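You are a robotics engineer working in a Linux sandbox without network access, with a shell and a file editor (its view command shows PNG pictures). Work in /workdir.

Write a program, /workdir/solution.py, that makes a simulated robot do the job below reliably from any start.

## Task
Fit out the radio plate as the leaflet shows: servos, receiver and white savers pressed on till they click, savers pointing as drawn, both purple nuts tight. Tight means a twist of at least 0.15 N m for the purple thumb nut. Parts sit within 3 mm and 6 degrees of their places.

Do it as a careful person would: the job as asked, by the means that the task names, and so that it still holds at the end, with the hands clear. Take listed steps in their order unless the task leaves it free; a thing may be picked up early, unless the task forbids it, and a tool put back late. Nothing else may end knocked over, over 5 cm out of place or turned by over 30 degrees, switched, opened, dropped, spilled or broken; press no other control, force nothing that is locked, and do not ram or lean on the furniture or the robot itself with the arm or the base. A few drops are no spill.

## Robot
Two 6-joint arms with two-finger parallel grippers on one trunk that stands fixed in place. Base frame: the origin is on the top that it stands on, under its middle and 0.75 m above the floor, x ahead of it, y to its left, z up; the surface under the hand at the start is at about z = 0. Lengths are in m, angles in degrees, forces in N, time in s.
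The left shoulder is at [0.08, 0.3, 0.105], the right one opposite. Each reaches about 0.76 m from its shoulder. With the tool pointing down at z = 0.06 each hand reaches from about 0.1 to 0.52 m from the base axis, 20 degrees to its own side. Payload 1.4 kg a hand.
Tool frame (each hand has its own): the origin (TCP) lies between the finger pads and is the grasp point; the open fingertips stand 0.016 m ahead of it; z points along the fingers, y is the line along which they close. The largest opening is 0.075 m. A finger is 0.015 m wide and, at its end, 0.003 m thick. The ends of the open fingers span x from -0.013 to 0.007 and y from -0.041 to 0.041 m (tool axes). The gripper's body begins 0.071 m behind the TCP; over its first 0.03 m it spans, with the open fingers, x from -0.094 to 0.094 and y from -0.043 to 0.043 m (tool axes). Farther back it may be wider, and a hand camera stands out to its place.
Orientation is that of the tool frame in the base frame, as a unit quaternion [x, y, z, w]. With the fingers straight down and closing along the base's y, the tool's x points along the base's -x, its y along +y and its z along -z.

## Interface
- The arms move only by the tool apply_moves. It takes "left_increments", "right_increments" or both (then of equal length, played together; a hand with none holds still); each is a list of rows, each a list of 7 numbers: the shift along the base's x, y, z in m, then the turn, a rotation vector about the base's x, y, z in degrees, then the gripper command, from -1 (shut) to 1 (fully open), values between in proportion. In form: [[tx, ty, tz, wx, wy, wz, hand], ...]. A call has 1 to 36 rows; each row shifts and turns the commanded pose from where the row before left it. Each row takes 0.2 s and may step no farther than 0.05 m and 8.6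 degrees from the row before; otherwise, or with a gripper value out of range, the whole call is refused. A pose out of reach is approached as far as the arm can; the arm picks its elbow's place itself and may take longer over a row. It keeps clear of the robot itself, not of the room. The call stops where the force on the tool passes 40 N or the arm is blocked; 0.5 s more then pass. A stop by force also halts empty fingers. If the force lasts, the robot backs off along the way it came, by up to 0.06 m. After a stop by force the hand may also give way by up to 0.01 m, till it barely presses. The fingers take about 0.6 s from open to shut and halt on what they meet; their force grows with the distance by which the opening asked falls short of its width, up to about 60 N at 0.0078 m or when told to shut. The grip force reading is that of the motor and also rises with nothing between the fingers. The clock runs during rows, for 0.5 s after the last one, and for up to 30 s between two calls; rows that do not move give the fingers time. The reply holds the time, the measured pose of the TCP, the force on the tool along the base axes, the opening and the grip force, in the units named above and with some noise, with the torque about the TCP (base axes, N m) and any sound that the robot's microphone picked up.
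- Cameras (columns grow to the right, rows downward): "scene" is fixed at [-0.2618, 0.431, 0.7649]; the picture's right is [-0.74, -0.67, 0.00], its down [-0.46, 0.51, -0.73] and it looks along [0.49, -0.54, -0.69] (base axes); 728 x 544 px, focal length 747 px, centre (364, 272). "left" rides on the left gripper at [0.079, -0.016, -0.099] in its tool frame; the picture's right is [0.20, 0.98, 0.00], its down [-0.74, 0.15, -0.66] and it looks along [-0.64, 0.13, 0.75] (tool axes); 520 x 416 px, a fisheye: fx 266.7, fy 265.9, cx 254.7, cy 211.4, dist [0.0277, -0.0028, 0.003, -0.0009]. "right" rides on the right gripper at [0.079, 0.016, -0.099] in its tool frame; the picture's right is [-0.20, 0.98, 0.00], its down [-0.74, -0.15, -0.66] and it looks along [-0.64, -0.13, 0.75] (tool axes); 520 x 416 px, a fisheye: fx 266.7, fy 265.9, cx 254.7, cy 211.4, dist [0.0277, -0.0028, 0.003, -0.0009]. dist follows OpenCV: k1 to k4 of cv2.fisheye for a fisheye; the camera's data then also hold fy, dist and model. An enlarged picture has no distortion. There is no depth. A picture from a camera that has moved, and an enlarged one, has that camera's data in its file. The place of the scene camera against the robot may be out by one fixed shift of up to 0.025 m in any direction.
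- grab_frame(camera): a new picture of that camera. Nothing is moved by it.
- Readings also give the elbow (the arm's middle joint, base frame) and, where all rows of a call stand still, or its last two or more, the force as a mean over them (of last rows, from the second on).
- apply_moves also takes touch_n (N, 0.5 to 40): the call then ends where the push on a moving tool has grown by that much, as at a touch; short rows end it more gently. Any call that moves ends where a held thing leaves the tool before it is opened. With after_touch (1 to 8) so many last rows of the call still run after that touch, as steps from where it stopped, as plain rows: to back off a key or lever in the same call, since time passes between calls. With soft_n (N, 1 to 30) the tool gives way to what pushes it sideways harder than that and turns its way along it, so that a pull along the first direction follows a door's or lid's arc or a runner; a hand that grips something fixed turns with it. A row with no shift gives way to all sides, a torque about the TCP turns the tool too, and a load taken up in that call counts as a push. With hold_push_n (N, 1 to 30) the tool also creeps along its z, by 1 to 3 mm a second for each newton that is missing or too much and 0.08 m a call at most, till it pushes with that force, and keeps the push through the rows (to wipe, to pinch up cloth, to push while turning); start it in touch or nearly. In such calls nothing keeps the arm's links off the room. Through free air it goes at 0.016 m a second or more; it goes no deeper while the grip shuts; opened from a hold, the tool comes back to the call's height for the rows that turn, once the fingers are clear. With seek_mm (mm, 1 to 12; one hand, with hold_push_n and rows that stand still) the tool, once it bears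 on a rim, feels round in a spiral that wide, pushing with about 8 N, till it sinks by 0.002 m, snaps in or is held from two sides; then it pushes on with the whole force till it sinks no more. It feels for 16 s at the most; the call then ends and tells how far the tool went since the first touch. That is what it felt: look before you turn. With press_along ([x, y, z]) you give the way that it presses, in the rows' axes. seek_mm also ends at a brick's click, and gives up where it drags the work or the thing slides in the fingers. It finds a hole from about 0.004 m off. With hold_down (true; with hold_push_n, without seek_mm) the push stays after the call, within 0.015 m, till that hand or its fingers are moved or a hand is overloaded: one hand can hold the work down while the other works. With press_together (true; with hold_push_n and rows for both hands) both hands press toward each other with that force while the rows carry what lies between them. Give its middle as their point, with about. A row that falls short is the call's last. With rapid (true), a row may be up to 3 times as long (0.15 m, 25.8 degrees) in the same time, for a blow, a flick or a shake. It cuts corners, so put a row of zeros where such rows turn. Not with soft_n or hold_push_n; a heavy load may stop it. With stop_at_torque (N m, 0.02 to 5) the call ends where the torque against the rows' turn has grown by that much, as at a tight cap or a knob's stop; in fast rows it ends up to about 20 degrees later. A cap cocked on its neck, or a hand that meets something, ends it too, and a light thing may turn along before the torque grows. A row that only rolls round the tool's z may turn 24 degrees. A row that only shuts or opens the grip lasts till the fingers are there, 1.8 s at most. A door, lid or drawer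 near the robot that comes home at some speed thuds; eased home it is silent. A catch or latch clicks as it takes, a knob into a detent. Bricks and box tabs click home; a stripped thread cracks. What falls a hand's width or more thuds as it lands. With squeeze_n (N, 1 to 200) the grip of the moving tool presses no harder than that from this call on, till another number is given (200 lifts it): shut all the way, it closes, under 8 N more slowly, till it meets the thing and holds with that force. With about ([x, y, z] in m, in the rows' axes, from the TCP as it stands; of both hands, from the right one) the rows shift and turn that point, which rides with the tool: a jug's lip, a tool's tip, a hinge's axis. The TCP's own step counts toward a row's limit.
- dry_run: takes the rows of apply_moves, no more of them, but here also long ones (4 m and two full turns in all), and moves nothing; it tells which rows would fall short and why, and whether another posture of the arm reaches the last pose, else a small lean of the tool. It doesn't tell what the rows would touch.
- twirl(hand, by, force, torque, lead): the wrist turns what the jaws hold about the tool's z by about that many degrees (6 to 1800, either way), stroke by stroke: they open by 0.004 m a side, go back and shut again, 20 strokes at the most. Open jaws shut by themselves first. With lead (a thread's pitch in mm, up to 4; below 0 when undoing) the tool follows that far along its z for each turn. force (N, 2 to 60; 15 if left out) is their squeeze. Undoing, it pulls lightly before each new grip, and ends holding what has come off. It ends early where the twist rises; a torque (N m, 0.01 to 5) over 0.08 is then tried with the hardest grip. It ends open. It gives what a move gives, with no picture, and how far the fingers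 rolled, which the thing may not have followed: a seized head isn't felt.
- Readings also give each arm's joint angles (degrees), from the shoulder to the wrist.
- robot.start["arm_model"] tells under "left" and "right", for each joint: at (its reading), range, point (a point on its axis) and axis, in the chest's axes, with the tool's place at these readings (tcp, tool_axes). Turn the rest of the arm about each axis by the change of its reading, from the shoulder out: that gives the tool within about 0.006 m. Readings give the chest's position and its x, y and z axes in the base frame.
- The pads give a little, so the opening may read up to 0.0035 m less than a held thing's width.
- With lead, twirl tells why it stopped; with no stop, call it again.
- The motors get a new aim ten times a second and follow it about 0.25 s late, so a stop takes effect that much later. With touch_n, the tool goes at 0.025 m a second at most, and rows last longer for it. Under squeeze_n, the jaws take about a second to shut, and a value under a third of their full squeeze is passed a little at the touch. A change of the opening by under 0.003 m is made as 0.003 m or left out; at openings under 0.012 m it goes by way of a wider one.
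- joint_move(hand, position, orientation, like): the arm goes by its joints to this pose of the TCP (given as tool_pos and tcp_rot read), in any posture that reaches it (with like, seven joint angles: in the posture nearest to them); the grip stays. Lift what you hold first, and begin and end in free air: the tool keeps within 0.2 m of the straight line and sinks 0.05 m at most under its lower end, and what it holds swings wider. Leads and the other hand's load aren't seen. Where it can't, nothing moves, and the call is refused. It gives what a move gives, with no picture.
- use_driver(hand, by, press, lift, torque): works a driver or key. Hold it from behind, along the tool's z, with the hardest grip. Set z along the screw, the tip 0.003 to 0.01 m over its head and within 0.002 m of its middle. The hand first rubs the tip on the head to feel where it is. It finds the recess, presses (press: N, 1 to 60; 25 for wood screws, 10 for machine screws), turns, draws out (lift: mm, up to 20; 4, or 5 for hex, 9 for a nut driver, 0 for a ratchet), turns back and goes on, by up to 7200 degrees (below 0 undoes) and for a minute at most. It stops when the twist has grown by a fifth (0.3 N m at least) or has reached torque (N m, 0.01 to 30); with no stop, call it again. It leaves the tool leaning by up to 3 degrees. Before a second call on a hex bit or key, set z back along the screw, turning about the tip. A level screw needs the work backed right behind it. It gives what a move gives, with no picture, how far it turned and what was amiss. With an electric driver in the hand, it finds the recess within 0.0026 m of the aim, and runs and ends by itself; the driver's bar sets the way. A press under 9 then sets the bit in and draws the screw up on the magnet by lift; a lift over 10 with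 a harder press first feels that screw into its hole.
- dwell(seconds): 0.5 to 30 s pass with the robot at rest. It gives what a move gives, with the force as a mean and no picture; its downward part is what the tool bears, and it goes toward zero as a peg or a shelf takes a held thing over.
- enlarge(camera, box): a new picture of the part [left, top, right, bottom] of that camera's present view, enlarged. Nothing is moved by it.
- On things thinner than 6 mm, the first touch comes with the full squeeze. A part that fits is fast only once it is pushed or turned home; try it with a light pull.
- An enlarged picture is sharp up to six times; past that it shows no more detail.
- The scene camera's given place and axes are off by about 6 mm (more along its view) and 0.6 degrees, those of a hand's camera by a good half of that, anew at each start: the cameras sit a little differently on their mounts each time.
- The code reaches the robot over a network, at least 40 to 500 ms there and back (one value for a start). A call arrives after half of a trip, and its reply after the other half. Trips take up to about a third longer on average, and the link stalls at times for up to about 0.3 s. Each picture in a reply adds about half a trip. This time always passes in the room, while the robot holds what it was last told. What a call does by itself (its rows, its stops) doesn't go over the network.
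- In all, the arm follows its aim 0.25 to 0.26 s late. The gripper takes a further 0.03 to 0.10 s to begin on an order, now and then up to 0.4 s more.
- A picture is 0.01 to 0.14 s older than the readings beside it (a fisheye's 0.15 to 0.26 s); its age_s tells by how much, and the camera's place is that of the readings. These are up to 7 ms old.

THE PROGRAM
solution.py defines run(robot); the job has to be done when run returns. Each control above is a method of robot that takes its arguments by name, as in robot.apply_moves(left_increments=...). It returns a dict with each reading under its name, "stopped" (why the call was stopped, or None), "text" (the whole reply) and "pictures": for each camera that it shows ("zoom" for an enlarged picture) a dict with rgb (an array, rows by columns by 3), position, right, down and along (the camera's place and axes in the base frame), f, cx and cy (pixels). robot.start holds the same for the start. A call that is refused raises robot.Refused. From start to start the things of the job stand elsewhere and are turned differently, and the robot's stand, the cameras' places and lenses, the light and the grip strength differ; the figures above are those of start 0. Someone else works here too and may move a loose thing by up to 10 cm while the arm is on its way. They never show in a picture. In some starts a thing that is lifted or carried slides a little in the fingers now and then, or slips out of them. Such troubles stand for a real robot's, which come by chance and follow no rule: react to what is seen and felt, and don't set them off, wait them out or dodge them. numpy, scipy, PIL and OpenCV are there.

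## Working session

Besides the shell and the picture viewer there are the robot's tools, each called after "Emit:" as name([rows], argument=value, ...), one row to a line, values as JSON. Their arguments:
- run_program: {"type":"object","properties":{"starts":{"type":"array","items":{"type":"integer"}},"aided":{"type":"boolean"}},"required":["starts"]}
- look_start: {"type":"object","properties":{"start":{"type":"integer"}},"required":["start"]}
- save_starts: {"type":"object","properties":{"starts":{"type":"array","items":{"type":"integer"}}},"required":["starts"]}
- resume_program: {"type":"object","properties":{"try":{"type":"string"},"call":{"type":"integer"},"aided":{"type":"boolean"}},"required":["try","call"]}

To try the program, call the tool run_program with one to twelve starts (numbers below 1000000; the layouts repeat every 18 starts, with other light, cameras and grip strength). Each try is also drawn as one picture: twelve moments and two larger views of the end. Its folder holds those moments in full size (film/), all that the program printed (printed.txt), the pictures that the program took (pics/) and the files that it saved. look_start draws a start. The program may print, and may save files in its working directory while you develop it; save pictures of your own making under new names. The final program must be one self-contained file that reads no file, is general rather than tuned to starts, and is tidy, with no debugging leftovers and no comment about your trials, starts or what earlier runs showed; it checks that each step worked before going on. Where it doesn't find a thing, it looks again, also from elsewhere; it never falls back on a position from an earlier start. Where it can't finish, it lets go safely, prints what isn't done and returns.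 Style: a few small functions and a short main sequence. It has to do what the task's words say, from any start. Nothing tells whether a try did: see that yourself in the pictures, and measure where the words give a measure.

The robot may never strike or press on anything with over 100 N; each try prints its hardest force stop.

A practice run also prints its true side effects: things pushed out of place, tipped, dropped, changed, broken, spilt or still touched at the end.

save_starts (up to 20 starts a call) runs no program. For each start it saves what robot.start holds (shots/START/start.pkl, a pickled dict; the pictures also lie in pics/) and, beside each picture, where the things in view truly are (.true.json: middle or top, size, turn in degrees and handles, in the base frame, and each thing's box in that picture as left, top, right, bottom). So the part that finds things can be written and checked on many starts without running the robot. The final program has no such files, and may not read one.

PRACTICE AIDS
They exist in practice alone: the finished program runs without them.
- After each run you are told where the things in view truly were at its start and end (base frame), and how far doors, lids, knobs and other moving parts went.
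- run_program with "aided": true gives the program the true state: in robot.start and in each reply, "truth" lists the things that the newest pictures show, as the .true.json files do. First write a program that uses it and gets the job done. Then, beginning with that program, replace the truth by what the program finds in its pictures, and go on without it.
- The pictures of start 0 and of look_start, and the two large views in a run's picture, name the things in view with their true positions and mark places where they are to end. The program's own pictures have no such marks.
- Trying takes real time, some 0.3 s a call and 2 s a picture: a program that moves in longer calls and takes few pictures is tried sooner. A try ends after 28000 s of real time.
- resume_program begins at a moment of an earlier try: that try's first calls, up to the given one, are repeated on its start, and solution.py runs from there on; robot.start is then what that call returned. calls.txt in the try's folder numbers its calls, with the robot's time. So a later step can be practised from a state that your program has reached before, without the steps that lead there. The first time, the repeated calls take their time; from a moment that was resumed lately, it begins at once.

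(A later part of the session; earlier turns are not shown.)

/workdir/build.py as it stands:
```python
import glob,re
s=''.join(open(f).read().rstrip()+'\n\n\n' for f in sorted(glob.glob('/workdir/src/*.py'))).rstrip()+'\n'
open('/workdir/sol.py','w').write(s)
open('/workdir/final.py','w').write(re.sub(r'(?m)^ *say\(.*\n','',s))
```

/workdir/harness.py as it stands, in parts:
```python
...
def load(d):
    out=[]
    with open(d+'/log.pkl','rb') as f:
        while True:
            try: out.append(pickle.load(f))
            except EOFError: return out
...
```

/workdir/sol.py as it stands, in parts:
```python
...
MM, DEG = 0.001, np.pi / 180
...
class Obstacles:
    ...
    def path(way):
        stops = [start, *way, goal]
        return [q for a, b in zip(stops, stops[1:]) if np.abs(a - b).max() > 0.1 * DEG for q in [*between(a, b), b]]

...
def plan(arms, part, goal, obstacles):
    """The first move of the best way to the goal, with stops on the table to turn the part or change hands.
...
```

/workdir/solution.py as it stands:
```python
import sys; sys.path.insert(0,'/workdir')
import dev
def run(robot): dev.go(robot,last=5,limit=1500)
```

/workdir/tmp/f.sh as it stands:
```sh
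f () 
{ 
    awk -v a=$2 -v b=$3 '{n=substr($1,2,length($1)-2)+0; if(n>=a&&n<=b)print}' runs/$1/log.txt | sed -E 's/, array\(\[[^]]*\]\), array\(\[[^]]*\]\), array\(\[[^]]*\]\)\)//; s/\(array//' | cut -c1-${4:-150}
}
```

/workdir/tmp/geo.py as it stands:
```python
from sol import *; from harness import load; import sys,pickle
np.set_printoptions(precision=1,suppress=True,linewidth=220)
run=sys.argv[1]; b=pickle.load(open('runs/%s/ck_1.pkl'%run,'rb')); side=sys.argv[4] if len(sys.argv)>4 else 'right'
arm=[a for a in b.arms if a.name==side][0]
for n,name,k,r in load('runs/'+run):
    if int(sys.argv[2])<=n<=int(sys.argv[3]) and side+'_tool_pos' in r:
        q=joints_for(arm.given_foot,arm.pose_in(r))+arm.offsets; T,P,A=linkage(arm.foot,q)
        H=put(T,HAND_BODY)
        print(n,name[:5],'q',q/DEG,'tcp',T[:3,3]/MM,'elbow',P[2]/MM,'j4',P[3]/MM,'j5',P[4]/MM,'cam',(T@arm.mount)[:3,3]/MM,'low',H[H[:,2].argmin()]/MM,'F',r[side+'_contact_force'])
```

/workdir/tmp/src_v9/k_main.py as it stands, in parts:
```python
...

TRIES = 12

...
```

Emit:
run_program(starts=[303,305,306,307,309,311], aided=true)

```text
start 303: the program ran to its end; ended at 624 s after 338 calls; force stops 0; side effects: none; picture: runs/048_start303/film.png
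truly, at the start (base frame, m): radio plate middle [0.334, -0.134, 0.045], turned -90.0 degrees; orange battery pack middle [0.142, -0.228, 0.015], turned 155.0 degrees; yellow battery bar middle [0.229, -0.369, 0.004], turned -103.0 degrees; blue servo middle [0.431, 0.076, 0.01], turned 29.0 degrees; white servo saver middle [0.421, -0.271, 0.006], turned 35.0 degrees; red servo middle [0.228, -0.184, 0.01], turned -81.0 degrees; white servo saver middle [0.494, -0.18, 0.006], turned 170.0 degrees; green receiver middle [0.176, 0.001, 0.009], turned 4.0 degrees; purple thumb nut middle [0.436, -0.003, 0.008], turned -59.0 degrees; purple thumb nut middle [0.402, -0.345, 0.008], turned -117.0 degrees; intake trumpet middle [0.409, 0.273, 0.021], turned -90.0 degrees; intake trumpet middle [0.405, 0.325, 0.021], turned -90.0 degrees; intake trumpet middle [0.405, 0.221, 0.021], turned -90.0 degrees; brass thumb nut middle [0.47, 0.31, 0.008], turned -90.0 degrees; cylinder head middle [0.324, 0.25, 0.017], turned -90.0 degrees; brass thumb nut middle [0.47, 0.245, 0.008], turned -90.0 degrees
truly, at the end (base frame, m): radio plate middle [0.334, -0.134, 0.045], turned -90.0 degrees; orange battery pack middle [0.333, -0.2, 0.058], turned -90.0 degrees; yellow battery bar middle [0.229, -0.369, 0.004], turned -103.0 degrees; blue servo middle [0.335, -0.06, 0.038], turned -91.0 degrees; white servo saver middle [0.421, -0.271, 0.006], turned 35.0 degrees; red servo middle [0.334, -0.104, 0.038], turned -91.0 degrees; white servo saver middle [0.494, -0.18, 0.006], turned 170.0 degrees; green receiver middle [0.334, -0.148, 0.052], turned -91.0 degrees; purple thumb nut middle [0.436, -0.003, 0.008], turned -59.0 degrees; purple thumb nut middle [0.402, -0.345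, 0.008], turned -117.0 degrees; cylinder head middle [0.324, 0.25, 0.017], turned -90.0 degrees; intake trumpet middle [0.405, 0.221, 0.021], turned -90.0 degrees; intake trumpet middle [0.409, 0.169, 0.021], turned -90.0 degrees; brass thumb nut middle [0.47, 0.245, 0.008], turned -90.0 degrees; radio plate leaflet middle [0.639, -0.09, 0.133], turned -92.0 degrees; engine leaflet middle [0.639, 0.47, 0.133], turned -90.0 degrees
Setback with the speed servo: a move was cut short.
Setback with the speed servo: a move was cut short.
Setback with the battery: it is not in the fingers as it should be.

start 305: the program ran to its end; ended at 406 s after 218 calls; force stops 0; side effects: none; picture: runs/048_start305/film.png
truly, at the start (base frame, m): radio plate middle [0.27, -0.19, 0.045], turned -174.0 degrees; orange battery pack middle [0.472, -0.268, 0.015], turned 115.0 degrees; yellow battery bar middle [0.253, -0.351, 0.004], turned -115.0 degrees; blue servo middle [0.426, -0.033, 0.01], turned 11.0 degrees; white servo saver middle [0.298, 0.073, 0.006], turned 1.0 degrees; red servo middle [0.126, 0.086, 0.01], turned -54.0 degrees; white servo saver middle [0.248, 0.103, 0.006], turned -67.0 degrees; green receiver middle [0.412, -0.095, 0.009], turned 121.0 degrees; purple thumb nut middle [0.409, -0.16, 0.008], turned -119.0 degrees; purple thumb nut middle [0.46, -0.327, 0.008], turned -164.0 degrees; intake trumpet middle [0.409, 0.273, 0.021], turned -90.0 degrees; intake trumpet middle [0.405, 0.325, 0.021], turned -90.0 degrees; intake trumpet middle [0.405, 0.221, 0.021], turned -90.0 degrees; brass thumb nut middle [0.47, 0.31, 0.008], turned -90.0 degrees; cylinder head middle [0.324, 0.25, 0.017], turned -90.0 degrees; brass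 thumb nut middle [0.47, 0.245, 0.008], turned -90.0 degrees
truly, at the end (base frame, m): radio plate middle [0.27, -0.19, 0.045], turned -174.0 degrees; orange battery pack middle [0.204, -0.197, 0.058], turned -174.0 degrees; yellow battery bar middle [0.253, -0.351, 0.004], turned -115.0 degrees; blue servo middle [0.343, -0.181, 0.038], turned -174.0 degrees; white servo saver middle [0.298, 0.073, 0.006], turned 1.0 degrees; red servo middle [0.3, -0.186, 0.038], turned -174.0 degrees; white servo saver middle [0.248, 0.103, 0.006], turned -67.0 degrees; green receiver middle [0.256, -0.191, 0.052], turned -174.0 degrees; purple thumb nut middle [0.409, -0.16, 0.008], turned -119.0 degrees; purple thumb nut middle [0.46, -0.327, 0.008], turned -164.0 degrees; intake trumpet middle [0.409, 0.273, 0.021], turned -90.0 degrees; intake trumpet middle [0.405, 0.325, 0.021], turned -90.0 degrees; intake trumpet middle [0.405, 0.221, 0.021], turned -90.0 degrees; brass thumb nut middle [0.47, 0.31, 0.008], turned -90.0 degrees; cylinder head middle [0.324, 0.25, 0.017], turned -90.0 degrees; brass thumb nut middle [0.47, 0.245, 0.008], turned -90.0 degrees

start 306: the program ran to its end; ended at 543 s after 266 calls; force stops 0; side effects: none; picture: runs/048_start306/film.png
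truly, at the start (base frame, m): radio plate middle [0.155, -0.12, 0.045], turned -65.0 degrees; orange battery pack middle [0.278, -0.219, 0.015], turned -4.0 degrees; yellow battery bar middle [0.352, -0.147, 0.004], turned -64.0 degrees; blue servo middle [0.379, 0.07, 0.01], turned -31.0 degrees; white servo saver middle [0.065, 0.061, 0.006], turned -52.0 degrees; red servo middle [0.166, 0.069, 0.01], turned 44.0 degrees; white servo saver middle [0.328, -0.083, 0.006], turned 131.0 degrees; green receiver middle [0.277, -0.029, 0.009], turned -9.0 degrees; purple thumb nut middle [0.332, -0.217, 0.008], turned -94.0 degrees; purple thumb nut middle [0.368, -0.332, 0.008], turned 101.0 degrees; intake trumpet middle [0.355, 0.271, 0.021], turned -90.0 degrees; intake trumpet middle [0.359, 0.323, 0.021], turned -90.0 degrees; brass thumb nut middle [0.42, 0.295, 0.008], turned -90.0 degrees; intake trumpet middle [0.359, 0.219, 0.021], turned -90.0 degrees; brass thumb nut middle [0.42, 0.36, 0.008], turned -90.0 degrees; intake trumpet middle [0.355, 0.375, 0.021], turned -90.0 degrees
truly, at the end (base frame, m): radio plate middle [0.155, -0.12, 0.045], turned -65.0 degrees; orange battery pack middle [0.183, -0.18, 0.058], turned 116.0 degrees; yellow battery bar middle [0.352, -0.147, 0.004], turned -64.0 degrees; blue servo middle [0.123, -0.053, 0.038], turned -65.0 degrees; white servo saver middle [0.065, 0.061, 0.006], turned -52.0 degrees; red servo middle [0.142, -0.093, 0.038], turned -65.0 degrees; white servo saver middle [0.328, -0.083, 0.006], turned 131.0 degrees; green receiver middle [0.161, -0.132, 0.052], turned -65.0 degrees; purple thumb nut middle [0.332, -0.217, 0.008], turned -94.0 degrees; purple thumb nut middle [0.368, -0.332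, 0.008], turned 101.0 degrees; intake trumpet middle [0.355, 0.271, 0.021], turned -90.0 degrees; intake trumpet middle [0.359, 0.323, 0.021], turned -90.0 degrees; brass thumb nut middle [0.42, 0.295, 0.008], turned -90.0 degrees; intake trumpet middle [0.359, 0.219, 0.021], turned -90.0 degrees; brass thumb nut middle [0.42, 0.36, 0.008], turned -90.0 degrees; intake trumpet middle [0.355, 0.375, 0.021], turned -90.0 degrees
Setback with the battery: it does not lie as it did.

start 307: the program ran to its end; ended at 603 s after 289 calls; force stops 0; side effects: none; picture: runs/048_start307/film.png
truly, at the start (base frame, m): radio plate middle [0.186, 0.058, 0.045], turned -145.0 degrees; orange battery pack middle [0.305, -0.206, 0.015], turned -9.0 degrees; yellow battery bar middle [0.274, -0.328, 0.004], turned -87.0 degrees; blue servo middle [0.272, -0.114, 0.01], turned 117.0 degrees; white servo saver middle [0.215, -0.12, 0.006], turned 1.0 degrees; red servo middle [0.19, -0.215, 0.01], turned 64.0 degrees; white servo saver middle [0.335, -0.097, 0.006], turned -81.0 degrees; green receiver middle [0.367, 0.068, 0.009], turned 122.0 degrees; purple thumb nut middle [0.401, -0.142, 0.008], turned 30.0 degrees; purple thumb nut middle [0.397, -0.221, 0.008], turned 172.0 degrees; intake trumpet middle [0.355, 0.271, 0.021], turned -90.0 degrees; intake trumpet middle [0.359, 0.323, 0.021], turned -90.0 degrees; brass thumb nut middle [0.42, 0.295, 0.008], turned -90.0 degrees; intake trumpet middle [0.359, 0.219, 0.021], turned -90.0 degrees; brass thumb nut middle [0.42, 0.36, 0.008], turned -90.0 degrees; intake trumpet middle [0.355, 0.375, 0.021], turned -90.0 degrees
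truly, at the end (base frame, m): radio plate middle [0.186, 0.058, 0.045], turned -145.0 degrees; orange battery pack middle [0.133, 0.02, 0.058], turned 36.0 degrees; yellow battery bar middle [0.274, -0.328, 0.004], turned -87.0 degrees; blue servo middle [0.247, 0.101, 0.038], turned -144.0 degrees; white servo saver middle [0.215, -0.12, 0.006], turned 1.0 degrees; red servo middle [0.211, 0.076, 0.038], turned -144.0 degrees; white servo saver middle [0.335, -0.097, 0.006], turned -81.0 degrees; green receiver middle [0.175, 0.05, 0.052], turned -145.0 degrees; purple thumb nut middle [0.401, -0.142, 0.008], turned 30.0 degrees; purple thumb nut middle [0.397, -0.221, 0.008], turned 172.0 degrees; cylinder head middle [0.274, 0.3, 0.017], turned -90.0 degrees; intake trumpet middle [0.355, 0.271, 0.021], turned -90.0 degrees; intake trumpet middle [0.359, 0.323, 0.021], turned -90.0 degrees; intake trumpet middle [0.359, 0.219, 0.021], turned -90.0 degrees; intake trumpet middle [0.355, 0.375, 0.021], turned -90.0 degrees; brass thumb nut middle [0.42, 0.295, 0.008], turned -90.0 degrees
Setback with the steering servo: it is not in the fingers as it should be.
Setback with the steering servo: it does not lie as it did.

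start 309: the program ran to its end; ended at 641 s after 294 calls; force stops 0; side effects: none; picture: runs/048_start309/film.png
truly, at the start (base frame, m): radio plate middle [0.255, -0.189, 0.045], turned -111.0 degrees; orange battery pack middle [0.307, 0.003, 0.015], turned -93.0 degrees; yellow battery bar middle [0.285, -0.35, 0.004], turned -63.0 degrees; blue servo middle [0.417, -0.019, 0.01], turned 112.0 degrees; white servo saver middle [0.408, -0.158, 0.006], turned -132.0 degrees; red servo middle [0.111, 0.03, 0.01], turned -134.0 degrees; white servo saver middle [0.428, 0.047, 0.006], turned 0.0 degrees; green receiver middle [0.482, -0.001, 0.009], turned -126.0 degrees; purple thumb nut middle [0.425, -0.296, 0.008], turned 162.0 degrees; purple thumb nut middle [0.209, -0.366, 0.008], turned 155.0 degrees; intake trumpet middle [0.409, 0.273, 0.021], turned -90.0 degrees; intake trumpet middle [0.405, 0.325, 0.021], turned -90.0 degrees; intake trumpet middle [0.405, 0.221, 0.021], turned -90.0 degrees; brass thumb nut middle [0.47, 0.31, 0.008], turned -90.0 degrees; cylinder head middle [0.324, 0.25, 0.017], turned -90.0 degrees; brass thumb nut middle [0.47, 0.245, 0.008], turned -90.0 degrees
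truly, at the end (base frame, m): radio plate middle [0.255, -0.189, 0.045], turned -111.0 degrees; orange battery pack middle [0.231, -0.251, 0.058], turned -111.0 degrees; yellow battery bar middle [0.285, -0.35, 0.004], turned -63.0 degrees; blue servo middle [0.282, -0.12, 0.038], turned -111.0 degrees; white servo saver middle [0.408, -0.158, 0.006], turned -132.0 degrees; red servo middle [0.266, -0.161, 0.038], turned -112.0 degrees; white servo saver middle [0.428, 0.047, 0.006], turned 0.0 degrees; green receiver middle [0.25, -0.202, 0.052], turned -111.0 degrees; purple thumb nut middle [0.425, -0.296, 0.008], turned 162.0 degrees; purple thumb nut middle [0.209, -0.366, 0.008], turned 155.0 degrees; cylinder head middle [0.324, 0.25, 0.017], turned -90.0 degrees; intake trumpet middle [0.409, 0.169, 0.021], turned -90.0 degrees; radio plate leaflet middle [0.633, -0.15, 0.133], turned -89.0 degrees
Setback with the speed servo: it is not in the fingers as it should be.

start 311: the program ran to its end; ended at 557 s after 265 calls; force stops 0; side effects: none; picture: runs/048_start311/film.png
truly, at the start (base frame, m): radio plate middle [0.36, -0.178, 0.045], turned -7.0 degrees; orange battery pack middle [0.259, 0.005, 0.015], turned 75.0 degrees; yellow battery bar middle [0.269, -0.325, 0.004], turned -80.0 degrees; blue servo middle [0.155, -0.254, 0.01], turned 55.0 degrees; white servo saver middle [0.508, 0.143, 0.006], turned -149.0 degrees; red servo middle [0.164, 0.027, 0.01], turned -117.0 degrees; white servo saver middle [0.269, 0.067, 0.006], turned -15.0 degrees; green receiver middle [0.412, 0.06, 0.009], turned 144.0 degrees; purple thumb nut middle [0.357, -0.321, 0.008], turned 139.0 degrees; purple thumb nut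 middle [0.381, -0.079, 0.008], turned -14.0 degrees; intake trumpet middle [0.355, 0.271, 0.021], turned -90.0 degrees; intake trumpet middle [0.359, 0.323, 0.021], turned -90.0 degrees; brass thumb nut middle [0.42, 0.295, 0.008], turned -90.0 degrees; intake trumpet middle [0.359, 0.219, 0.021], turned -90.0 degrees; brass thumb nut middle [0.42, 0.36, 0.008], turned -90.0 degrees; intake trumpet middle [0.355, 0.375, 0.021], turned -90.0 degrees
truly, at the end (base frame, m): radio plate middle [0.36, -0.178, 0.045], turned -7.0 degrees; orange battery pack middle [0.426, -0.186, 0.058], turned -7.0 degrees; yellow battery bar middle [0.269, -0.325, 0.004], turned -80.0 degrees; blue servo middle [0.287, -0.168, 0.038], turned -8.0 degrees; red servo middle [0.33, -0.174, 0.038], turned -8.0 degrees; white servo saver middle [0.269, 0.067, 0.006], turned -15.0 degrees; green receiver middle [0.374, -0.179, 0.052], turned -7.0 degrees; purple thumb nut middle [0.357, -0.321, 0.008], turned 139.0 degrees; purple thumb nut middle [0.381, -0.079, 0.008], turned -14.0 degrees; radio plate leaflet middle [0.589, -0.105, 0.133], turned -90.0 degrees; intake trumpet middle [0.355, 0.271, 0.021], turned -90.0 degrees; cylinder head middle [0.274, 0.3, 0.017], turned -90.0 degrees; intake trumpet middle [0.359, 0.323, 0.021], turned -90.0 degrees; brass thumb nut middle [0.42, 0.295, 0.008], turned -90.0 degrees; brass thumb nut middle [0.42, 0.36, 0.008], turned -90.0 degrees; engine crankcase middle [0.295, 0.52, 0.07], turned -90.0 degrees
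```

```bash
cd /workdir && cp final.py solution.py; for s in 303 307 309; do echo == $s; grep -n ">>\|SETBACK" runs/048_start$s/log.txt | grep -v "heard: snap" | cut -c1-260; done; echo; for s in 303 305 306 307 309; do echo == $s; grep -B3 -A3 joint_move runs/047_start$s/calls.txt | awk '{printf "%s:%s:%s ", $1,$2,substr($4,1,3)} /--/{print ""}' | head -16 | cut -c1-260; done
```

```text
== 303
118:[163]   >> apply_moves left hand out of reach, approached as far as the arm can: row 8 (row 8: the arm would meet the robot's body; short by 0.004 m and 0.0 degrees)
119:[164] SETBACK a move was cut short
123:[173]   >> apply_moves left hand out of reach, approached as far as the arm can: row 8 (row 8: the arm would meet the robot's body; short by 0.005 m and 0.0 degrees)
124:[174] SETBACK a move was cut short
201:[297]   >> apply_moves stopped in row 6 (right hand): the held thing left the tool; the commanded pose is now the measured one
203:[299] SETBACK it is not in the fingers as it should be
== 307
75:[115]   >> apply_moves stopped in row 9 (left hand): the held thing left the tool; the commanded pose is now the measured one
77:[117] SETBACK it is not in the fingers as it should be
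81:[125] SETBACK it does not lie as it did
== 309
98:[147]   >> apply_moves stopped in row 9 (right hand): the held thing left the tool; the commanded pose is now the measured one
100:[149] SETBACK it is not in the fingers as it should be

== 303
122:191.4:enl 123:194.3:app 124:195.9:app 125:196.7:joi 126:198.1:app 127:200.5:app 128:200.6:gra --:: 
159:273.1:app 160:273.2:enl 161:276.1:app 162:276.9:joi 163:278.3:app 164:279.7:app 165:280.5:joi 166:282.9:app 167:290.8:app 168:290.9:gra 169:302.8:app 170:302.8:enl 171:305.7:app 172:306.5:joi 173:307.9:app 174:309.1:app 175:309.9:joi 176:312.3:app 177:320.
187:347.5:enl 188:350.4:app 189:352.6:app 190:353.4:joi 191:354.8:app 192:357.1:app 193:357.2:gra --:: 
199:378.3:app 200:378.3:enl 201:381.1:app 202:381.9:joi 203:383.3:app 204:384.2:joi 205:386.6:app 206:387.8:app 207:395.7:app --:: 
210:412.8:app 211:412.9:enl 212:415.3:app 213:416.1:joi 214:418.5:app 215:419.6:app 216:427.6:app --:: 
230:465.1:enl 231:468.0:app 232:470.0:app 233:470.8:joi 234:472.2:app 235:474.6:app 236:474.6:gra --:: 
308:619.9:app 309:619.9:enl 310:622.2:app 311:623.0:joi 312:624.4:app 313:625.2:joi 314:627.5:app 315:628.9:app 316:632.7:app --:: 
329:660.8:enl 330:663.6:app 331:665.4:app 332:666.4:joi 333:667.8:app 334:670.2:app 335:670.3:gra --:: 
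433:836.9:app 434:838.2:app 435:848.9:app 436:849.8:joi 437:851.3:app 438:852.7:app 439:854.1:app 440:855.9:app 441:856.7:joi 442:858.1:app 443:860.5:app 444:860.5:gra --:: 
473:914.6:app 474:922.4:app 475:923.8:app 476:924.6:joi 477:926.0:app 478:928.4:app 479:936.2:app --:: 
486:947.9:app 487:955.7:app 488:956.9:app 489:957.7:joi 490:959.0:app 491:961.0:app 492:968.8:app --:: 
498:977.3:app 499:985.1:app 500:986.5:app 501:987.3:joi 502:988.7:app 503:990.6:app 504:998.4:app --:: 
511:1009.9:app 512:1017.7:app 513:1018.9:app 514:1019.6:joi 515:1021.0:app 516:1023.0:app 517:1031.0:app --:: 
523:1039.5:app 524:1047.3:app 525:1048.7:app 526:1049.5:joi 527:1050.9:app 528:1052.9:app 529:1060.7:app --:: 
535:1069.6:app 536:1077.4:app 537:1078.6:app 538:1079.4:joi 539:1080.8:app 540:1082.8:app 541:1090.8:app --:: 
548:1102.2:app 549:1109.9:app 550:1111.3:app 551:1112.1:joi 552:1113.3:app 553:1115.3:app 554:1123.1:app --:: 
== 305
53:91.0:enl 54:93.8:app 55:95.6:app 56:96.4:joi 57:97.8:app 58:100.2:app 59:100.2:gra --:: 
67:127.2:app 68:127.2:enl 69:133.3:app 70:134.1:joi 71:135.5:app 72:136.2:joi 73:138.6:app 74:139.8:app 75:147.7:app --:: 
80:161.0:app 81:161.1:enl 82:163.1:app 83:163.9:joi 84:166.3:app 85:167.4:app 86:172.4:app --:: 
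98:203.8:app 99:203.9:enl 100:205.9:app 101:206.7:joi 102:209.3:app 103:210.1:joi 104:211.4:app 105:213.8:app 106:213.9:gra --:: 
118:239.4:enl 119:242.2:app 120:244.2:app 121:245.0:joi 122:246.5:app 123:248.8:app 124:249.0:gra --:: 
165:333.9:enl 166:336.8:app 167:338.9:app 168:339.8:joi 169:341.1:app 170:343.5:app 171:343.6:gra --:: 
180:371.3:enl 181:374.1:app 182:375.9:app 183:376.7:joi 184:378.1:app 185:380.5:app 186:380.6:gra --:: 
334:635.1:app 335:642.9:app 336:644.5:app 337:645.2:joi 338:646.6:app 339:649.0:app 340:649.1:gra --:: 
367:699.2:app 368:707.0:app 369:708.6:app 370:709.4:joi 371:710.7:app 372:713.2:app 373:721.5:app --:: 
380:732.8:app 381:740.6:app 382:742.4:app 383:743.2:joi 384:744.5:app 385:746.5:app 386:755.0:app --:: 
394:772.6:app 395:782.0:app 396:783.6:app 397:784.4:joi 398:785.7:app 399:787.7:app 400:796.3:app --:: 
406:804.8:app 407:812.5:app 408:814.1:app 409:814.9:joi 410:816.3:app 411:818.3:app 412:826.8:app --:: 
418:835.3:app 419:843.1:app 420:844.8:app 421:845.6:joi 422:847.0:app 423:849.0:app 424:857.5:app --:: 
431:872.3:app 432:880.1:app 433:881.7:app 434:882.4:joi 435:883.8:app 436:885.8:app 437:894.2:app --:: 
443:902.7:app 444:910.5:app 445:912.4:app 446:913.2:joi 447:914.6:app 448:916.5:app 449:924.9:app --:: 
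456:939.8:app 457:947.6:app 458:949.1:app 459:950.0:joi 460:951.3:app 461:953.3:app 462:961.6:app --:: 
== 306
49:96.4:app 50:96.6:enl 51:99.0:app 52:99.9:joi 53:101.4:app 54:102.3:joi 55:104.9:app 56:106.2:app 57:110.2:app --:: 
59:120.2:app 60:120.4:enl 61:122.6:app 62:123.5:joi 63:126.1:app 64:127.4:app 65:131.7:app --:: 
70:138.5:gra 71:148.3:app 72:149.6:app 73:150.5:joi 74:153.1:app 75:154.4:app 76:160.3:app --:: 
114:255.0:enl 115:258.2:app 116:260.3:app 117:261.3:joi 118:262.8:app 119:265.3:app 120:265.6:gra --:: 
131:299.8:enl 132:302.9:app 133:304.6:app 134:305.6:joi 135:307.1:app 136:309.6:app 137:309.8:gra --:: 
176:407.4:enl 177:410.5:app 178:412.6:app 179:413.6:joi 180:415.1:app 181:417.6:app 182:417.8:gra --:: 
357:746.6:app 358:754.5:app 359:756.3:app 360:757.2:joi 361:758.7:app 362:761.3:app 363:761.5:gra --:: 
385:803.6:app 386:811.6:app 387:812.5:app 388:813.4:joi 389:815.0:app 390:817.5:app 391:826.1:app --:: 
398:837.9:app 399:845.8:app 400:846.8:app 401:847.7:joi 402:849.2:app 403:851.4:app 404:859.9:app --:: 
411:875.1:app 412:883.0:app 413:884.8:app 414:885.7:joi 415:887.2:app 416:889.3:app 417:898.0:app --:: 
424:910.8:app 425:918.7:app 426:919.6:app 427:920.6:joi 428:922.3:app 429:924.4:app 430:932.9:app --:: 
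438:949.8:app 439:957.7:app 440:959.4:app 441:960.4:joi 442:961.9:app 443:964.0:app 444:972.6:app --:: 
451:985.4:app 452:993.3:app 453:994.2:app 454:995.1:joi 455:996.7:app 456:998.8:app 457:1007.4:app --:: 
465:1023.9:app 466:1031.9:app 467:1033.6:app 468:1034.6:joi 469:1035.9:app 470:1038.0:app 471:1046.6:app --:: 
478:1061.7:app 479:1063.2:app 480:1071.2:app 481:1072.1:joi 482:1073.6:app 483:1075.7:app 484:1084.3:app --:: 
491:1099.0:app 492:1107.0:app 493:1108.7:app 494:1109.6:joi 495:1111.2:app 496:1113.3:app 497:1121.9:app --:: 
== 307
56:96.4:enl 57:99.5:app 58:101.6:app 59:102.6:joi 60:104.1:app 61:106.7:app 62:106.9:gra --:: 
71:136.6:enl 72:139.6:app 73:141.6:app 74:142.5:joi 75:144.1:app 76:146.6:app 77:146.9:gra --:: 
149:313.3:enl 150:316.4:app 151:318.6:app 152:319.5:joi 153:321.0:app 154:323.6:app 155:323.8:gra --:: 
165:357.8:enl 166:360.9:app 167:362.8:app 168:363.8:joi 169:365.3:app 170:367.9:app 171:368.1:gra --:: 
233:494.1:app 234:494.3:enl 235:496.1:app 236:497.1:joi 237:499.6:app 238:501.1:app 239:506.4:app --:: 
250:523.0:app 251:523.3:enl 252:525.6:app 253:526.6:joi 254:528.1:app 255:529.0:joi 256:531.6:app 257:533.0:app 258:537.5:app --:: 
262:544.6:app 263:544.8:enl 264:546.7:app 265:547.6:joi 266:550.2:app 267:551.7:app 268:556.6:app --:: 
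276:583.2:app 277:583.5:enl 278:586.6:app 279:587.5:joi 280:589.0:app 281:590.6:app 282:591.5:joi 283:594.0:app 284:598.1:app 285:598.3:gra --:: 
288:607.0:app 289:607.3:enl 290:609.1:app 291:610.1:joi 292:612.6:app 293:614.2:app 294:621.0:app --:: 
304:648.1:enl 305:651.2:app 306:653.3:app 307:654.3:joi 308:655.8:app 309:658.3:app 310:658.6:gra --:: 
318:688.1:app 319:688.3:enl 320:691.1:app 321:692.1:joi 322:693.4:app 323:695.0:app 324:695.9:joi 325:698.4:app 326:703.3:app 327:703.6:gra --:: 
332:711.7:app 333:712.0:enl 334:713.9:app 335:714.8:joi 336:717.3:app 337:718.9:app 338:722.6:app --:: 
349:759.4:enl 350:762.6:app 351:764.7:app 352:765.7:joi 353:767.3:app 354:769.8:app 355:770.0:gra --:: 
360:788.5:app 361:790.1:app 362:791.7:app 363:792.6:joi 364:792.9:enl 365:794.7:app 366:795.6:joi 367:798.2:app 368:799.8:app 369:804.5:app --:: 
459:963.3:app 460:971.2:app 461:972.5:app 462:973.5:joi 463:975.0:app 464:977.6:app 465:977.8:gra --:: 
485:1015.5:app 486:1017.1:app 487:1019.2:app 488:1020.1:joi 489:1021.7:app 490:1024.2:app 491:1033.0:app --:: 
== 309
49:99.0:app 50:99.2:enl 51:102.1:app 52:103.0:joi 53:104.5:app 54:105.5:joi 55:108.0:app 56:109.4:app 57:113.4:app --:: 
70:142.4:enl 71:145.6:app 72:148.0:app 73:149.0:joi 74:150.7:app 75:153.3:app 76:153.6:gra --:: 
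80:171.1:app 81:172.7:app 82:174.7:app 83:175.7:joi 84:175.9:enl 85:177.9:app 86:178.9:joi 87:181.7:app 88:183.1:app 89:187.4:app --:: 
101:223.8:enl 102:227.0:app 103:229.0:app 104:230.0:joi 105:231.6:app 106:234.1:app 107:234.5:gra --:: 
176:399.0:enl 177:402.1:app 178:404.3:app 179:405.3:joi 180:406.9:app 181:409.5:app 182:409.8:gra --:: 
189:435.5:app 190:435.8:enl 191:438.6:app 192:439.5:joi 193:441.1:app 194:442.7:app 195:443.6:joi 196:446.3:app 197:450.8:app 198:451.1:gra --:: 
208:484.4:enl 209:487.6:app 210:489.6:app 211:490.6:joi 212:492.2:app 213:494.8:app 214:495.1:gra --:: 
258:603.3:app 259:605.5:app 260:607.1:app 261:608.1:joi 262:610.7:app 263:612.3:app 264:620.5:app --:: 
276:649.4:enl 277:652.6:app 278:654.8:app 279:655.7:joi 280:657.3:app 281:659.9:app 282:660.2:gra --:: 
390:852.4:app 391:860.4:app 392:862.8:app 393:863.8:joi 394:865.4:app 395:868.0:app 396:868.2:gra --:: 
430:942.8:app 431:950.8:app 432:953.0:app 433:954.0:joi 434:955.6:app 435:958.3:app 436:967.0:app --:: 
444:981.5:app 445:989.5:app 446:991.7:app 447:992.7:joi 448:994.3:app 449:996.5:app 450:1004.9:app --:: 
458:1021.0:app 459:1029.0:app 460:1030.8:app 461:1031.8:joi 462:1033.4:app 463:1035.5:app 464:1043.5:app --:: 
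471:1056.6:app 472:1064.7:app 473:1066.5:app 474:1067.5:joi 475:1069.1:app 476:1071.4:app 477:1080.2:app --:: 
485:1099.7:app 486:1107.7:app 487:1109.9:app 488:1110.9:joi 489:1112.5:app 490:1114.8:app 491:1123.0:app --:: 
498:1136.2:app 499:1144.3:app 500:1146.1:app 501:1147.1:joi 502:1148.8:app 503:1151.0:app 504:1159.8:app --:: 
```

```bash
cd /workdir && . tmp/f.sh; f 048_start303 100 200 | grep -v "see_\|OFF"; ./py tmp/geo.py 048_start303 160 166 left; ./py tmp/geo.py 048_start303 170 176 left;  ./py tmp/geo.py 048_start303 180 186 left; grep -h "would meet" runs/04[0-8]*/log.txt | sed -E 's/.*apply_moves (left|right).*would meet ([a-z'"'"' ]*);.*/\1 \2/' | sort | uniq -c; grep -l "would meet" runs/04[0-8]*/log.txt
```

```text
[100] identify yellow bar [ 231.5 -364.3   10. ] 0.32/267
[101] identify yellow bar [480.  253.4  10. ] 0.39/239
[101] identify score 0.39/239 yellow bar 1.7s
[105] identify yellow bar [ 231.7 -364.4   10. ] 0.33/267
[106] identify yellow bar [476.6 247.7  10. ] 0.19/165
[106] identify score 0.33/267 yellow bar 1.6s
[109] identify yellow bar [ 257.7 -355.3   10. ] 0.68/119
[109] identify score 0.68/119 yellow bar 1.1s
[110] CHECKPOINT 1
[110] FOUND blue servo [ 4.   2.8 -0.1] yaw 69
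[110] FOUND red servo [ 2.9  2.4 -0.1] yaw 68
[110] FOUND green receiver [ 2.8  2.5 -0.4] yaw 0
[110] FOUND orange battery [ 1.7  2.2 -0.6] yaw 0
[110] FOUND yellow bar [ 2.  10.4 -0. ] yaw 178
[110] FOUND purple nut [ 4.   1.9 -0.5] yaw 71
[110] FOUND purple nut [ 3.2  1.5 -0.5] yaw 141
[110] FOUND white saver [ 3.4  1.2 -0.4] yaw 0
[110] FOUND white saver [ 3.5  1.7 -0.4] yaw 0
[110] STEP 2 t 142.7
[111] PLAN blue servo right -45 [0. 0.] [160.  80.   0.]
[114] loose blue servo 0.82 0.82 [ 0.  0. -0.  0. -0. -0.]
[117] lower 0.27998382568311314
[120] too deep 0.1
[129] PLAN blue servo right 0 [0. 0.] None
[131] loose blue servo 0.76 0.76 [ 0.  0. -0. -0.  0.  0.]
[134] lower 0.10371775254761073
[137] too deep 0.0
[156]   >> apply_moves heard: snap
[156] press 12 [ 0.3  0.1 -0.8  0.1 -0.1  0. ] [2.9, 1.3, 8.2]
[158] CHECKPOINT 2
[158] STEP 3 t 253.1
[159] PLAN red servo left -40 [0. 0.] [320.  20.   0.]
[162] loose red servo 0.73 0.73 [-0.  0.  0.  0. -0.  0.]
[163]   >> apply_moves left hand out of reach, approached as far as the arm can: row 8 (row 8: the arm would meet the robot's body; short by 0.004 m a
[164] SETBACK a move was cut short
[170] PLAN red servo left -40 [0. 0.] [320.  20.   0.]
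[172] loose red servo 0.73 0.73 [ 0. -0. -0.  0. -0.  0.]
[173]   >> apply_moves left hand out of reach, approached as far as the arm can: row 8 (row 8: the arm would meet the robot's body; short by 0.005 m a
[174] SETBACK a move was cut short
[180] PLAN red servo right -12 [0. 0.] [301.3  74.3  10. ]
[182] loose red servo 0.82 0.80 [ 0.   0.1 -0.1  0.1  0.1  0.1]
[184] lower 0.3039348295771453
[187] too deep 0.1
[195] PLAN red servo right 40 [0. 0.] [ 200. -120.    0.]
[197] loose red servo 0.82 0.80 [-0.  -0.  -0.1 -0.   0.3 -0. ]
160 apply q [  0.4 -12.7  95.1  74.9  89.7   0.1] tcp [326.1 299.2 213.8] elbow [ 39.3 296.3 360.8] j4 [274.2 298.  452.5] j5 [302.7 298.2 384.2] cam [215.3 281.1 276.3] low [197.8 268.  261.9] F [1.2, 0.0, 0.6]
161 apply q [-82.1  40.6  69.6  53.5  53.3 -64.1] tcp [ 211.7 -178.4   48.3] elbow [103.7 106.5 303.6] j4 [ 138.3 -141.7  275.4] j5 [ 141.1 -162.3  204.4] cam [  86.6 -168.    75.7] low [  84.5 -119.4   56.7] F [-0.1, 5.7, -1.0]
163 apply q [-81.2  39.9  71.8  50.3  52.9 -63.3] tcp [ 220.7 -178.4   45.5] elbow [106.3 109.4 305.7] j4 [ 144.6 -137.4  270.7] j5 [ 148.1 -160.   200.3] cam [  95.2 -168.4   71.1] low [  93.  -120.2   51.2] F [-0.5, 3.0, -0.8]
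164 joint q [-81.2  39.9  71.7  50.4  52.9 -63.5] tcp [ 220.2 -178.8   46.3] elbow [106.  109.5 305.8] j4 [ 144.1 -137.5  271.5] j5 [ 147.6 -160.   201.2] cam [  94.7 -168.9   71.9] low [  92.4 -120.7   51.9] F [0.0, 0.3, -0.4]
165 apply q [-81.2  39.9  71.7  50.4  52.9 -63.5] tcp [ 220.2 -178.8   46.3] elbow [106.  109.5 305.8] j4 [ 144.1 -137.5  271.5] j5 [ 147.6 -160.   201.2] cam [  94.7 -168.9   71.9] low [  92.4 -120.7   51.9] F [-1.1, 0.3, -0.1]
166 apply q [-81.2  39.9  71.7  50.4  52.9 -63.5] tcp [ 220.3 -178.7   46.3] elbow [106.1 109.6 305.9] j4 [ 144.3 -137.3  271.5] j5 [ 147.8 -159.9  201.2] cam [  94.8 -168.8   71.9] low [  92.6 -120.6   51.9] F [-0.5, -1.1, -0.2]
171 apply q [-81.5  40.3  68.8  53.9  53.6 -62.9] tcp [ 215.8 -178.8   54.7] elbow [105.3 108.  304.7] j4 [ 142.2 -140.4  281.5] j5 [ 145.5 -161.9  210.7] cam [  90.8 -167.2   82. ] low [  89.1 -118.6   63. ] F [-0.5, 6.5, -0.5]
173 apply q [-81.2  40.3  71.7  50.5  52.9 -63.3] tcp [ 220.7 -178.    43.2] elbow [106.5 108.2 304.7] j4 [ 144.9 -138.5  268.8] j5 [ 148.3 -160.6  198.3] cam [  95.3 -168.2   69. ] low [  93.  -119.8   49.4] F [-0.9, -1.2, 2.2]
174 joint q [-81.2  40.3  71.9  50.4  52.9 -63.4] tcp [ 220.4 -177.4   41.9] elbow [106.4 108.2 304.7] j4 [ 144.5 -138.4  267.6] j5 [ 147.9 -160.3  197. ] cam [  94.9 -167.7   67.7] low [  92.6 -119.3   48.3] F [0.0, 2.3, -0.8]
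175 apply q [-81.2  40.3  71.9  50.4  52.9 -63.4] tcp [ 220.4 -177.5   42. ] elbow [106.4 108.1 304.6] j4 [ 144.5 -138.5  267.7] j5 [ 147.9 -160.4  197.1] cam [  94.9 -167.8   67.8] low [  92.6 -119.4   48.4] F [0.6, 2.7, -1.4]
176 apply q [-81.2  40.2  72.1  50.2  52.9 -63.3] tcp [ 220.2 -177.6   42.1] elbow [106.3 108.5 304.9] j4 [ 144.4 -138.   267.7] j5 [ 147.8 -160.1  197.2] cam [  94.7 -167.5   67.9] low [  92.6 -119.1   48.4] F [0.5, 2.0, -0.8]
181 apply q [  0.2 -12.8  95.3  74.8  90.3  -0.1] tcp [325.9 296.4 213.4] elbow [ 38.9 296.5 360.7] j4 [274.  297.3 452.1] j5 [302.5 297.4 383.8] cam [215.  279.4 276.1] low [197.3 326.3 261.5] F [2.2, -0.5, 2.0]
183 apply q [  0.2 -12.8  95.3  74.8  90.3  -0.1] tcp [325.8 296.5 213.3] elbow [ 38.8 296.4 360.7] j4 [273.9 297.4 452. ] j5 [302.4 297.5 383.7] cam [214.9 279.5 276. ] low [197.2 326.4 261.4] F [2.0, -1.0, 2.5]
184 apply q [  0.2 -12.8  95.4  74.8  90.3  -0.1] tcp [325.7 296.5 213.2] elbow [ 38.6 296.4 360.6] j4 [273.8 297.4 451.9] j5 [302.3 297.5 383.6] cam [214.8 279.5 275.9] low [197.1 326.4 261.3] F [1.8, -1.0, 1.8]
185 apply q [  0.3 -12.8  95.4  74.8  90.4  -0.1] tcp [325.7 296.6 213.1] elbow [ 38.6 296.4 360.6] j4 [273.8 297.5 451.8] j5 [302.3 297.6 383.5] cam [214.8 279.6 275.8] low [197.1 326.4 261.2] F [1.8, -0.1, 1.7]
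186 apply q [  0.3 -12.8  95.4  74.8  90.4  -0.1] tcp [325.6 296.6 213.1] elbow [ 38.5 296.4 360.6] j4 [273.7 297.5 451.8] j5 [302.2 297.6 383.5] cam [214.7 279.6 275.8] low [197.  326.4 261.2] F [2.1, -1.4, 2.3]
     12 left the other arm
      2 left the robot's body
      1 right the robot's body
runs/044_start221/log.txt
runs/046_start221/log.txt
runs/048_start303/log.txt
runs/048_start311/log.txt
```

```bash
cd /workdir && cat > tmp/slips.py <<'E'
from sol import *; from harness import load; import glob,re,os
np.set_printoptions(precision=0,suppress=True,linewidth=220)
for f in sorted(glob.glob('runs/0[2-9]*/log.txt')):
    t=open(f).read()
    hits=re.findall(r'\[(\d+)\]   >> apply_moves stopped in row (\d+) \((\w+) hand\): the held thing left',t)
    if not hits: continue
    try: L=list(load(os.path.dirname(f)))
    except Exception as e: print(f,'noload'); continue
    for n,row,side in hits:
        n=int(n); plan=re.findall(r'\[(\d+)\] PLAN (\w+ \w+) \w+ (-?\d+)',t); plan=[p for p in plan if int(p[0])<n][-1:]
        P=[(m,np.array(r[side+'_tool_pos']),r[side+'_width'],r['t']) for m,name,k,r in L if m<=n and side+'_tool_pos' in r and name=='apply_moves']
        i=len(P)-2
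        while i>0 and abs(P[i-1][2]-P[i][2])<0.004: i-=1
        print(f[5:-8],n,'row',row,plan[0][1:] if plan else '', 'from',P[i][1]/MM,'moved',(P[-1][1]-P[i][1])/MM,'dt %.1f'%(P[-1][3]-P[i][3]))
E
./py tmp/slips.py 2>&1 | cut -c1-170
```

```text
034_start54 124 row 9 ('red servo', '0') from [256.  55.  47.] moved [-42. -69.  73.] dt 5.8
037_start73 230 row 9 ('orange battery', '0') from [ 305. -219.   27.] moved [ 1.  0. 32.] dt 2.3
037_start80 431 row 9 ('orange battery', '0') from [ 355. -111.   71.] moved [-0. -1. 28.] dt 2.8
037_start82 285 row 4 ('orange battery', '0') from [ 188. -290.   28.] moved [54.  6. 75.] dt 5.5
037_start87 178 row 14 ('red servo', '-40') from [ 218. -186.   16.] moved [-34. -14.  65.] dt 6.2
038_start73 146 row 8 ('red servo', '40') from [ 207. -224.   44.] moved [ 2. -0. 29.] dt 2.2
038_start80 431 row 4 ('yellow bar', '0') from [ 356. -111.   85.] moved [ 0. -1. 18.] dt 2.1
038_start82 157 row 6 ('red servo', '0') from [167.  -4.  41.] moved [  22. -112.   86.] dt 5.7
038_start82 271 row 6 ('orange battery', '0') from [ 188. -290.   28.] moved [72. 10. 88.] dt 5.6
038_start87 220 row 5 ('red servo', '-45') from [ 217. -186.   15.] moved [30. 42. 80.] dt 4.3
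038_start97 347 row 4 ('yellow bar', '12') from [ 204. -149.   86.] moved [ 1.  1. 21.] dt 1.8
041_start220 193 row 7 ('red servo', '0') from [178.  10.  49.] moved [ 0.  1. 28.] dt 1.8
041_start220 357 row 4 ('yellow bar', '0') from [ 282. -150.   87.] moved [ 1.  1. 19.] dt 1.2
041_start225 74 row 11 ('blue servo', '0') from [199. -36.  47.] moved [ 84. -44.  55.] dt 5.5
041_start231 438 row 10 ('purple nut', '0') from [438.  -6.  22.] moved [ -71. -178.   97.] dt 301.1
044_start221 148 row 5 ('blue servo', '40') from [346.  81.  20.] moved [-5. -4. 56.] dt 5.9
044_start221 331 row 7 ('orange battery', '0') from [255.   7.  28.] moved [ 86. -71. 182.] dt 6.2
044_start231 414 row 11 ('purple nut', '0') from [436.  -3.  22.] moved [ -68. -190.   95.] dt 341.0
046_start252 132 row 7 ('red servo', '-45') from [ 389. -247.   20.] moved [ 1. -0. 30.] dt 2.0
046_start253 445 row 8 ('orange battery', '0') from [300. -45.  29.] moved [ 2.  1. 30.] dt 2.0
046_start261 75 row 9 ('blue servo', '-45') from [  76. -103.   16.] moved [134.  74.  72.] dt 13.0
048_start303 297 row 6 ('orange battery', '0') from [160. -88.  28.] moved [ 0.  1. 30.] dt 1.8
048_start307 115 row 9 ('blue servo', '0') from [303. -20.  48.] moved [-0.  0. 28.] dt 2.4
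048_start309 147 row 9 ('red servo', '0') from [406. -60.  46.] moved [ 2.  0. 30.] dt 3.0
```

```bash
cd /workdir && sed -i 's/^TRIES = 12/TRIES = 20/' src/k_main.py && python3 build.py && cp tmp/stub.py solution.py && cat tmp/sum.sh
```

```text
# short digest of runs: tmp/sum.sh 031
for d in /workdir/runs/$1_start*; do echo "== $(basename $d): $(grep -c . $d/log.txt) lines, last step $(grep STEP $d/log.txt | tail -1)"; grep -E "SETBACK|Traceback|Error|>>" $d/log.txt | grep -v -E "heard: snap$|torque grew" | sed 's/; the commanded pose.*//; s/apply_moves//' | cut -c1-${2:-170} | head -${3:-12}; done
```

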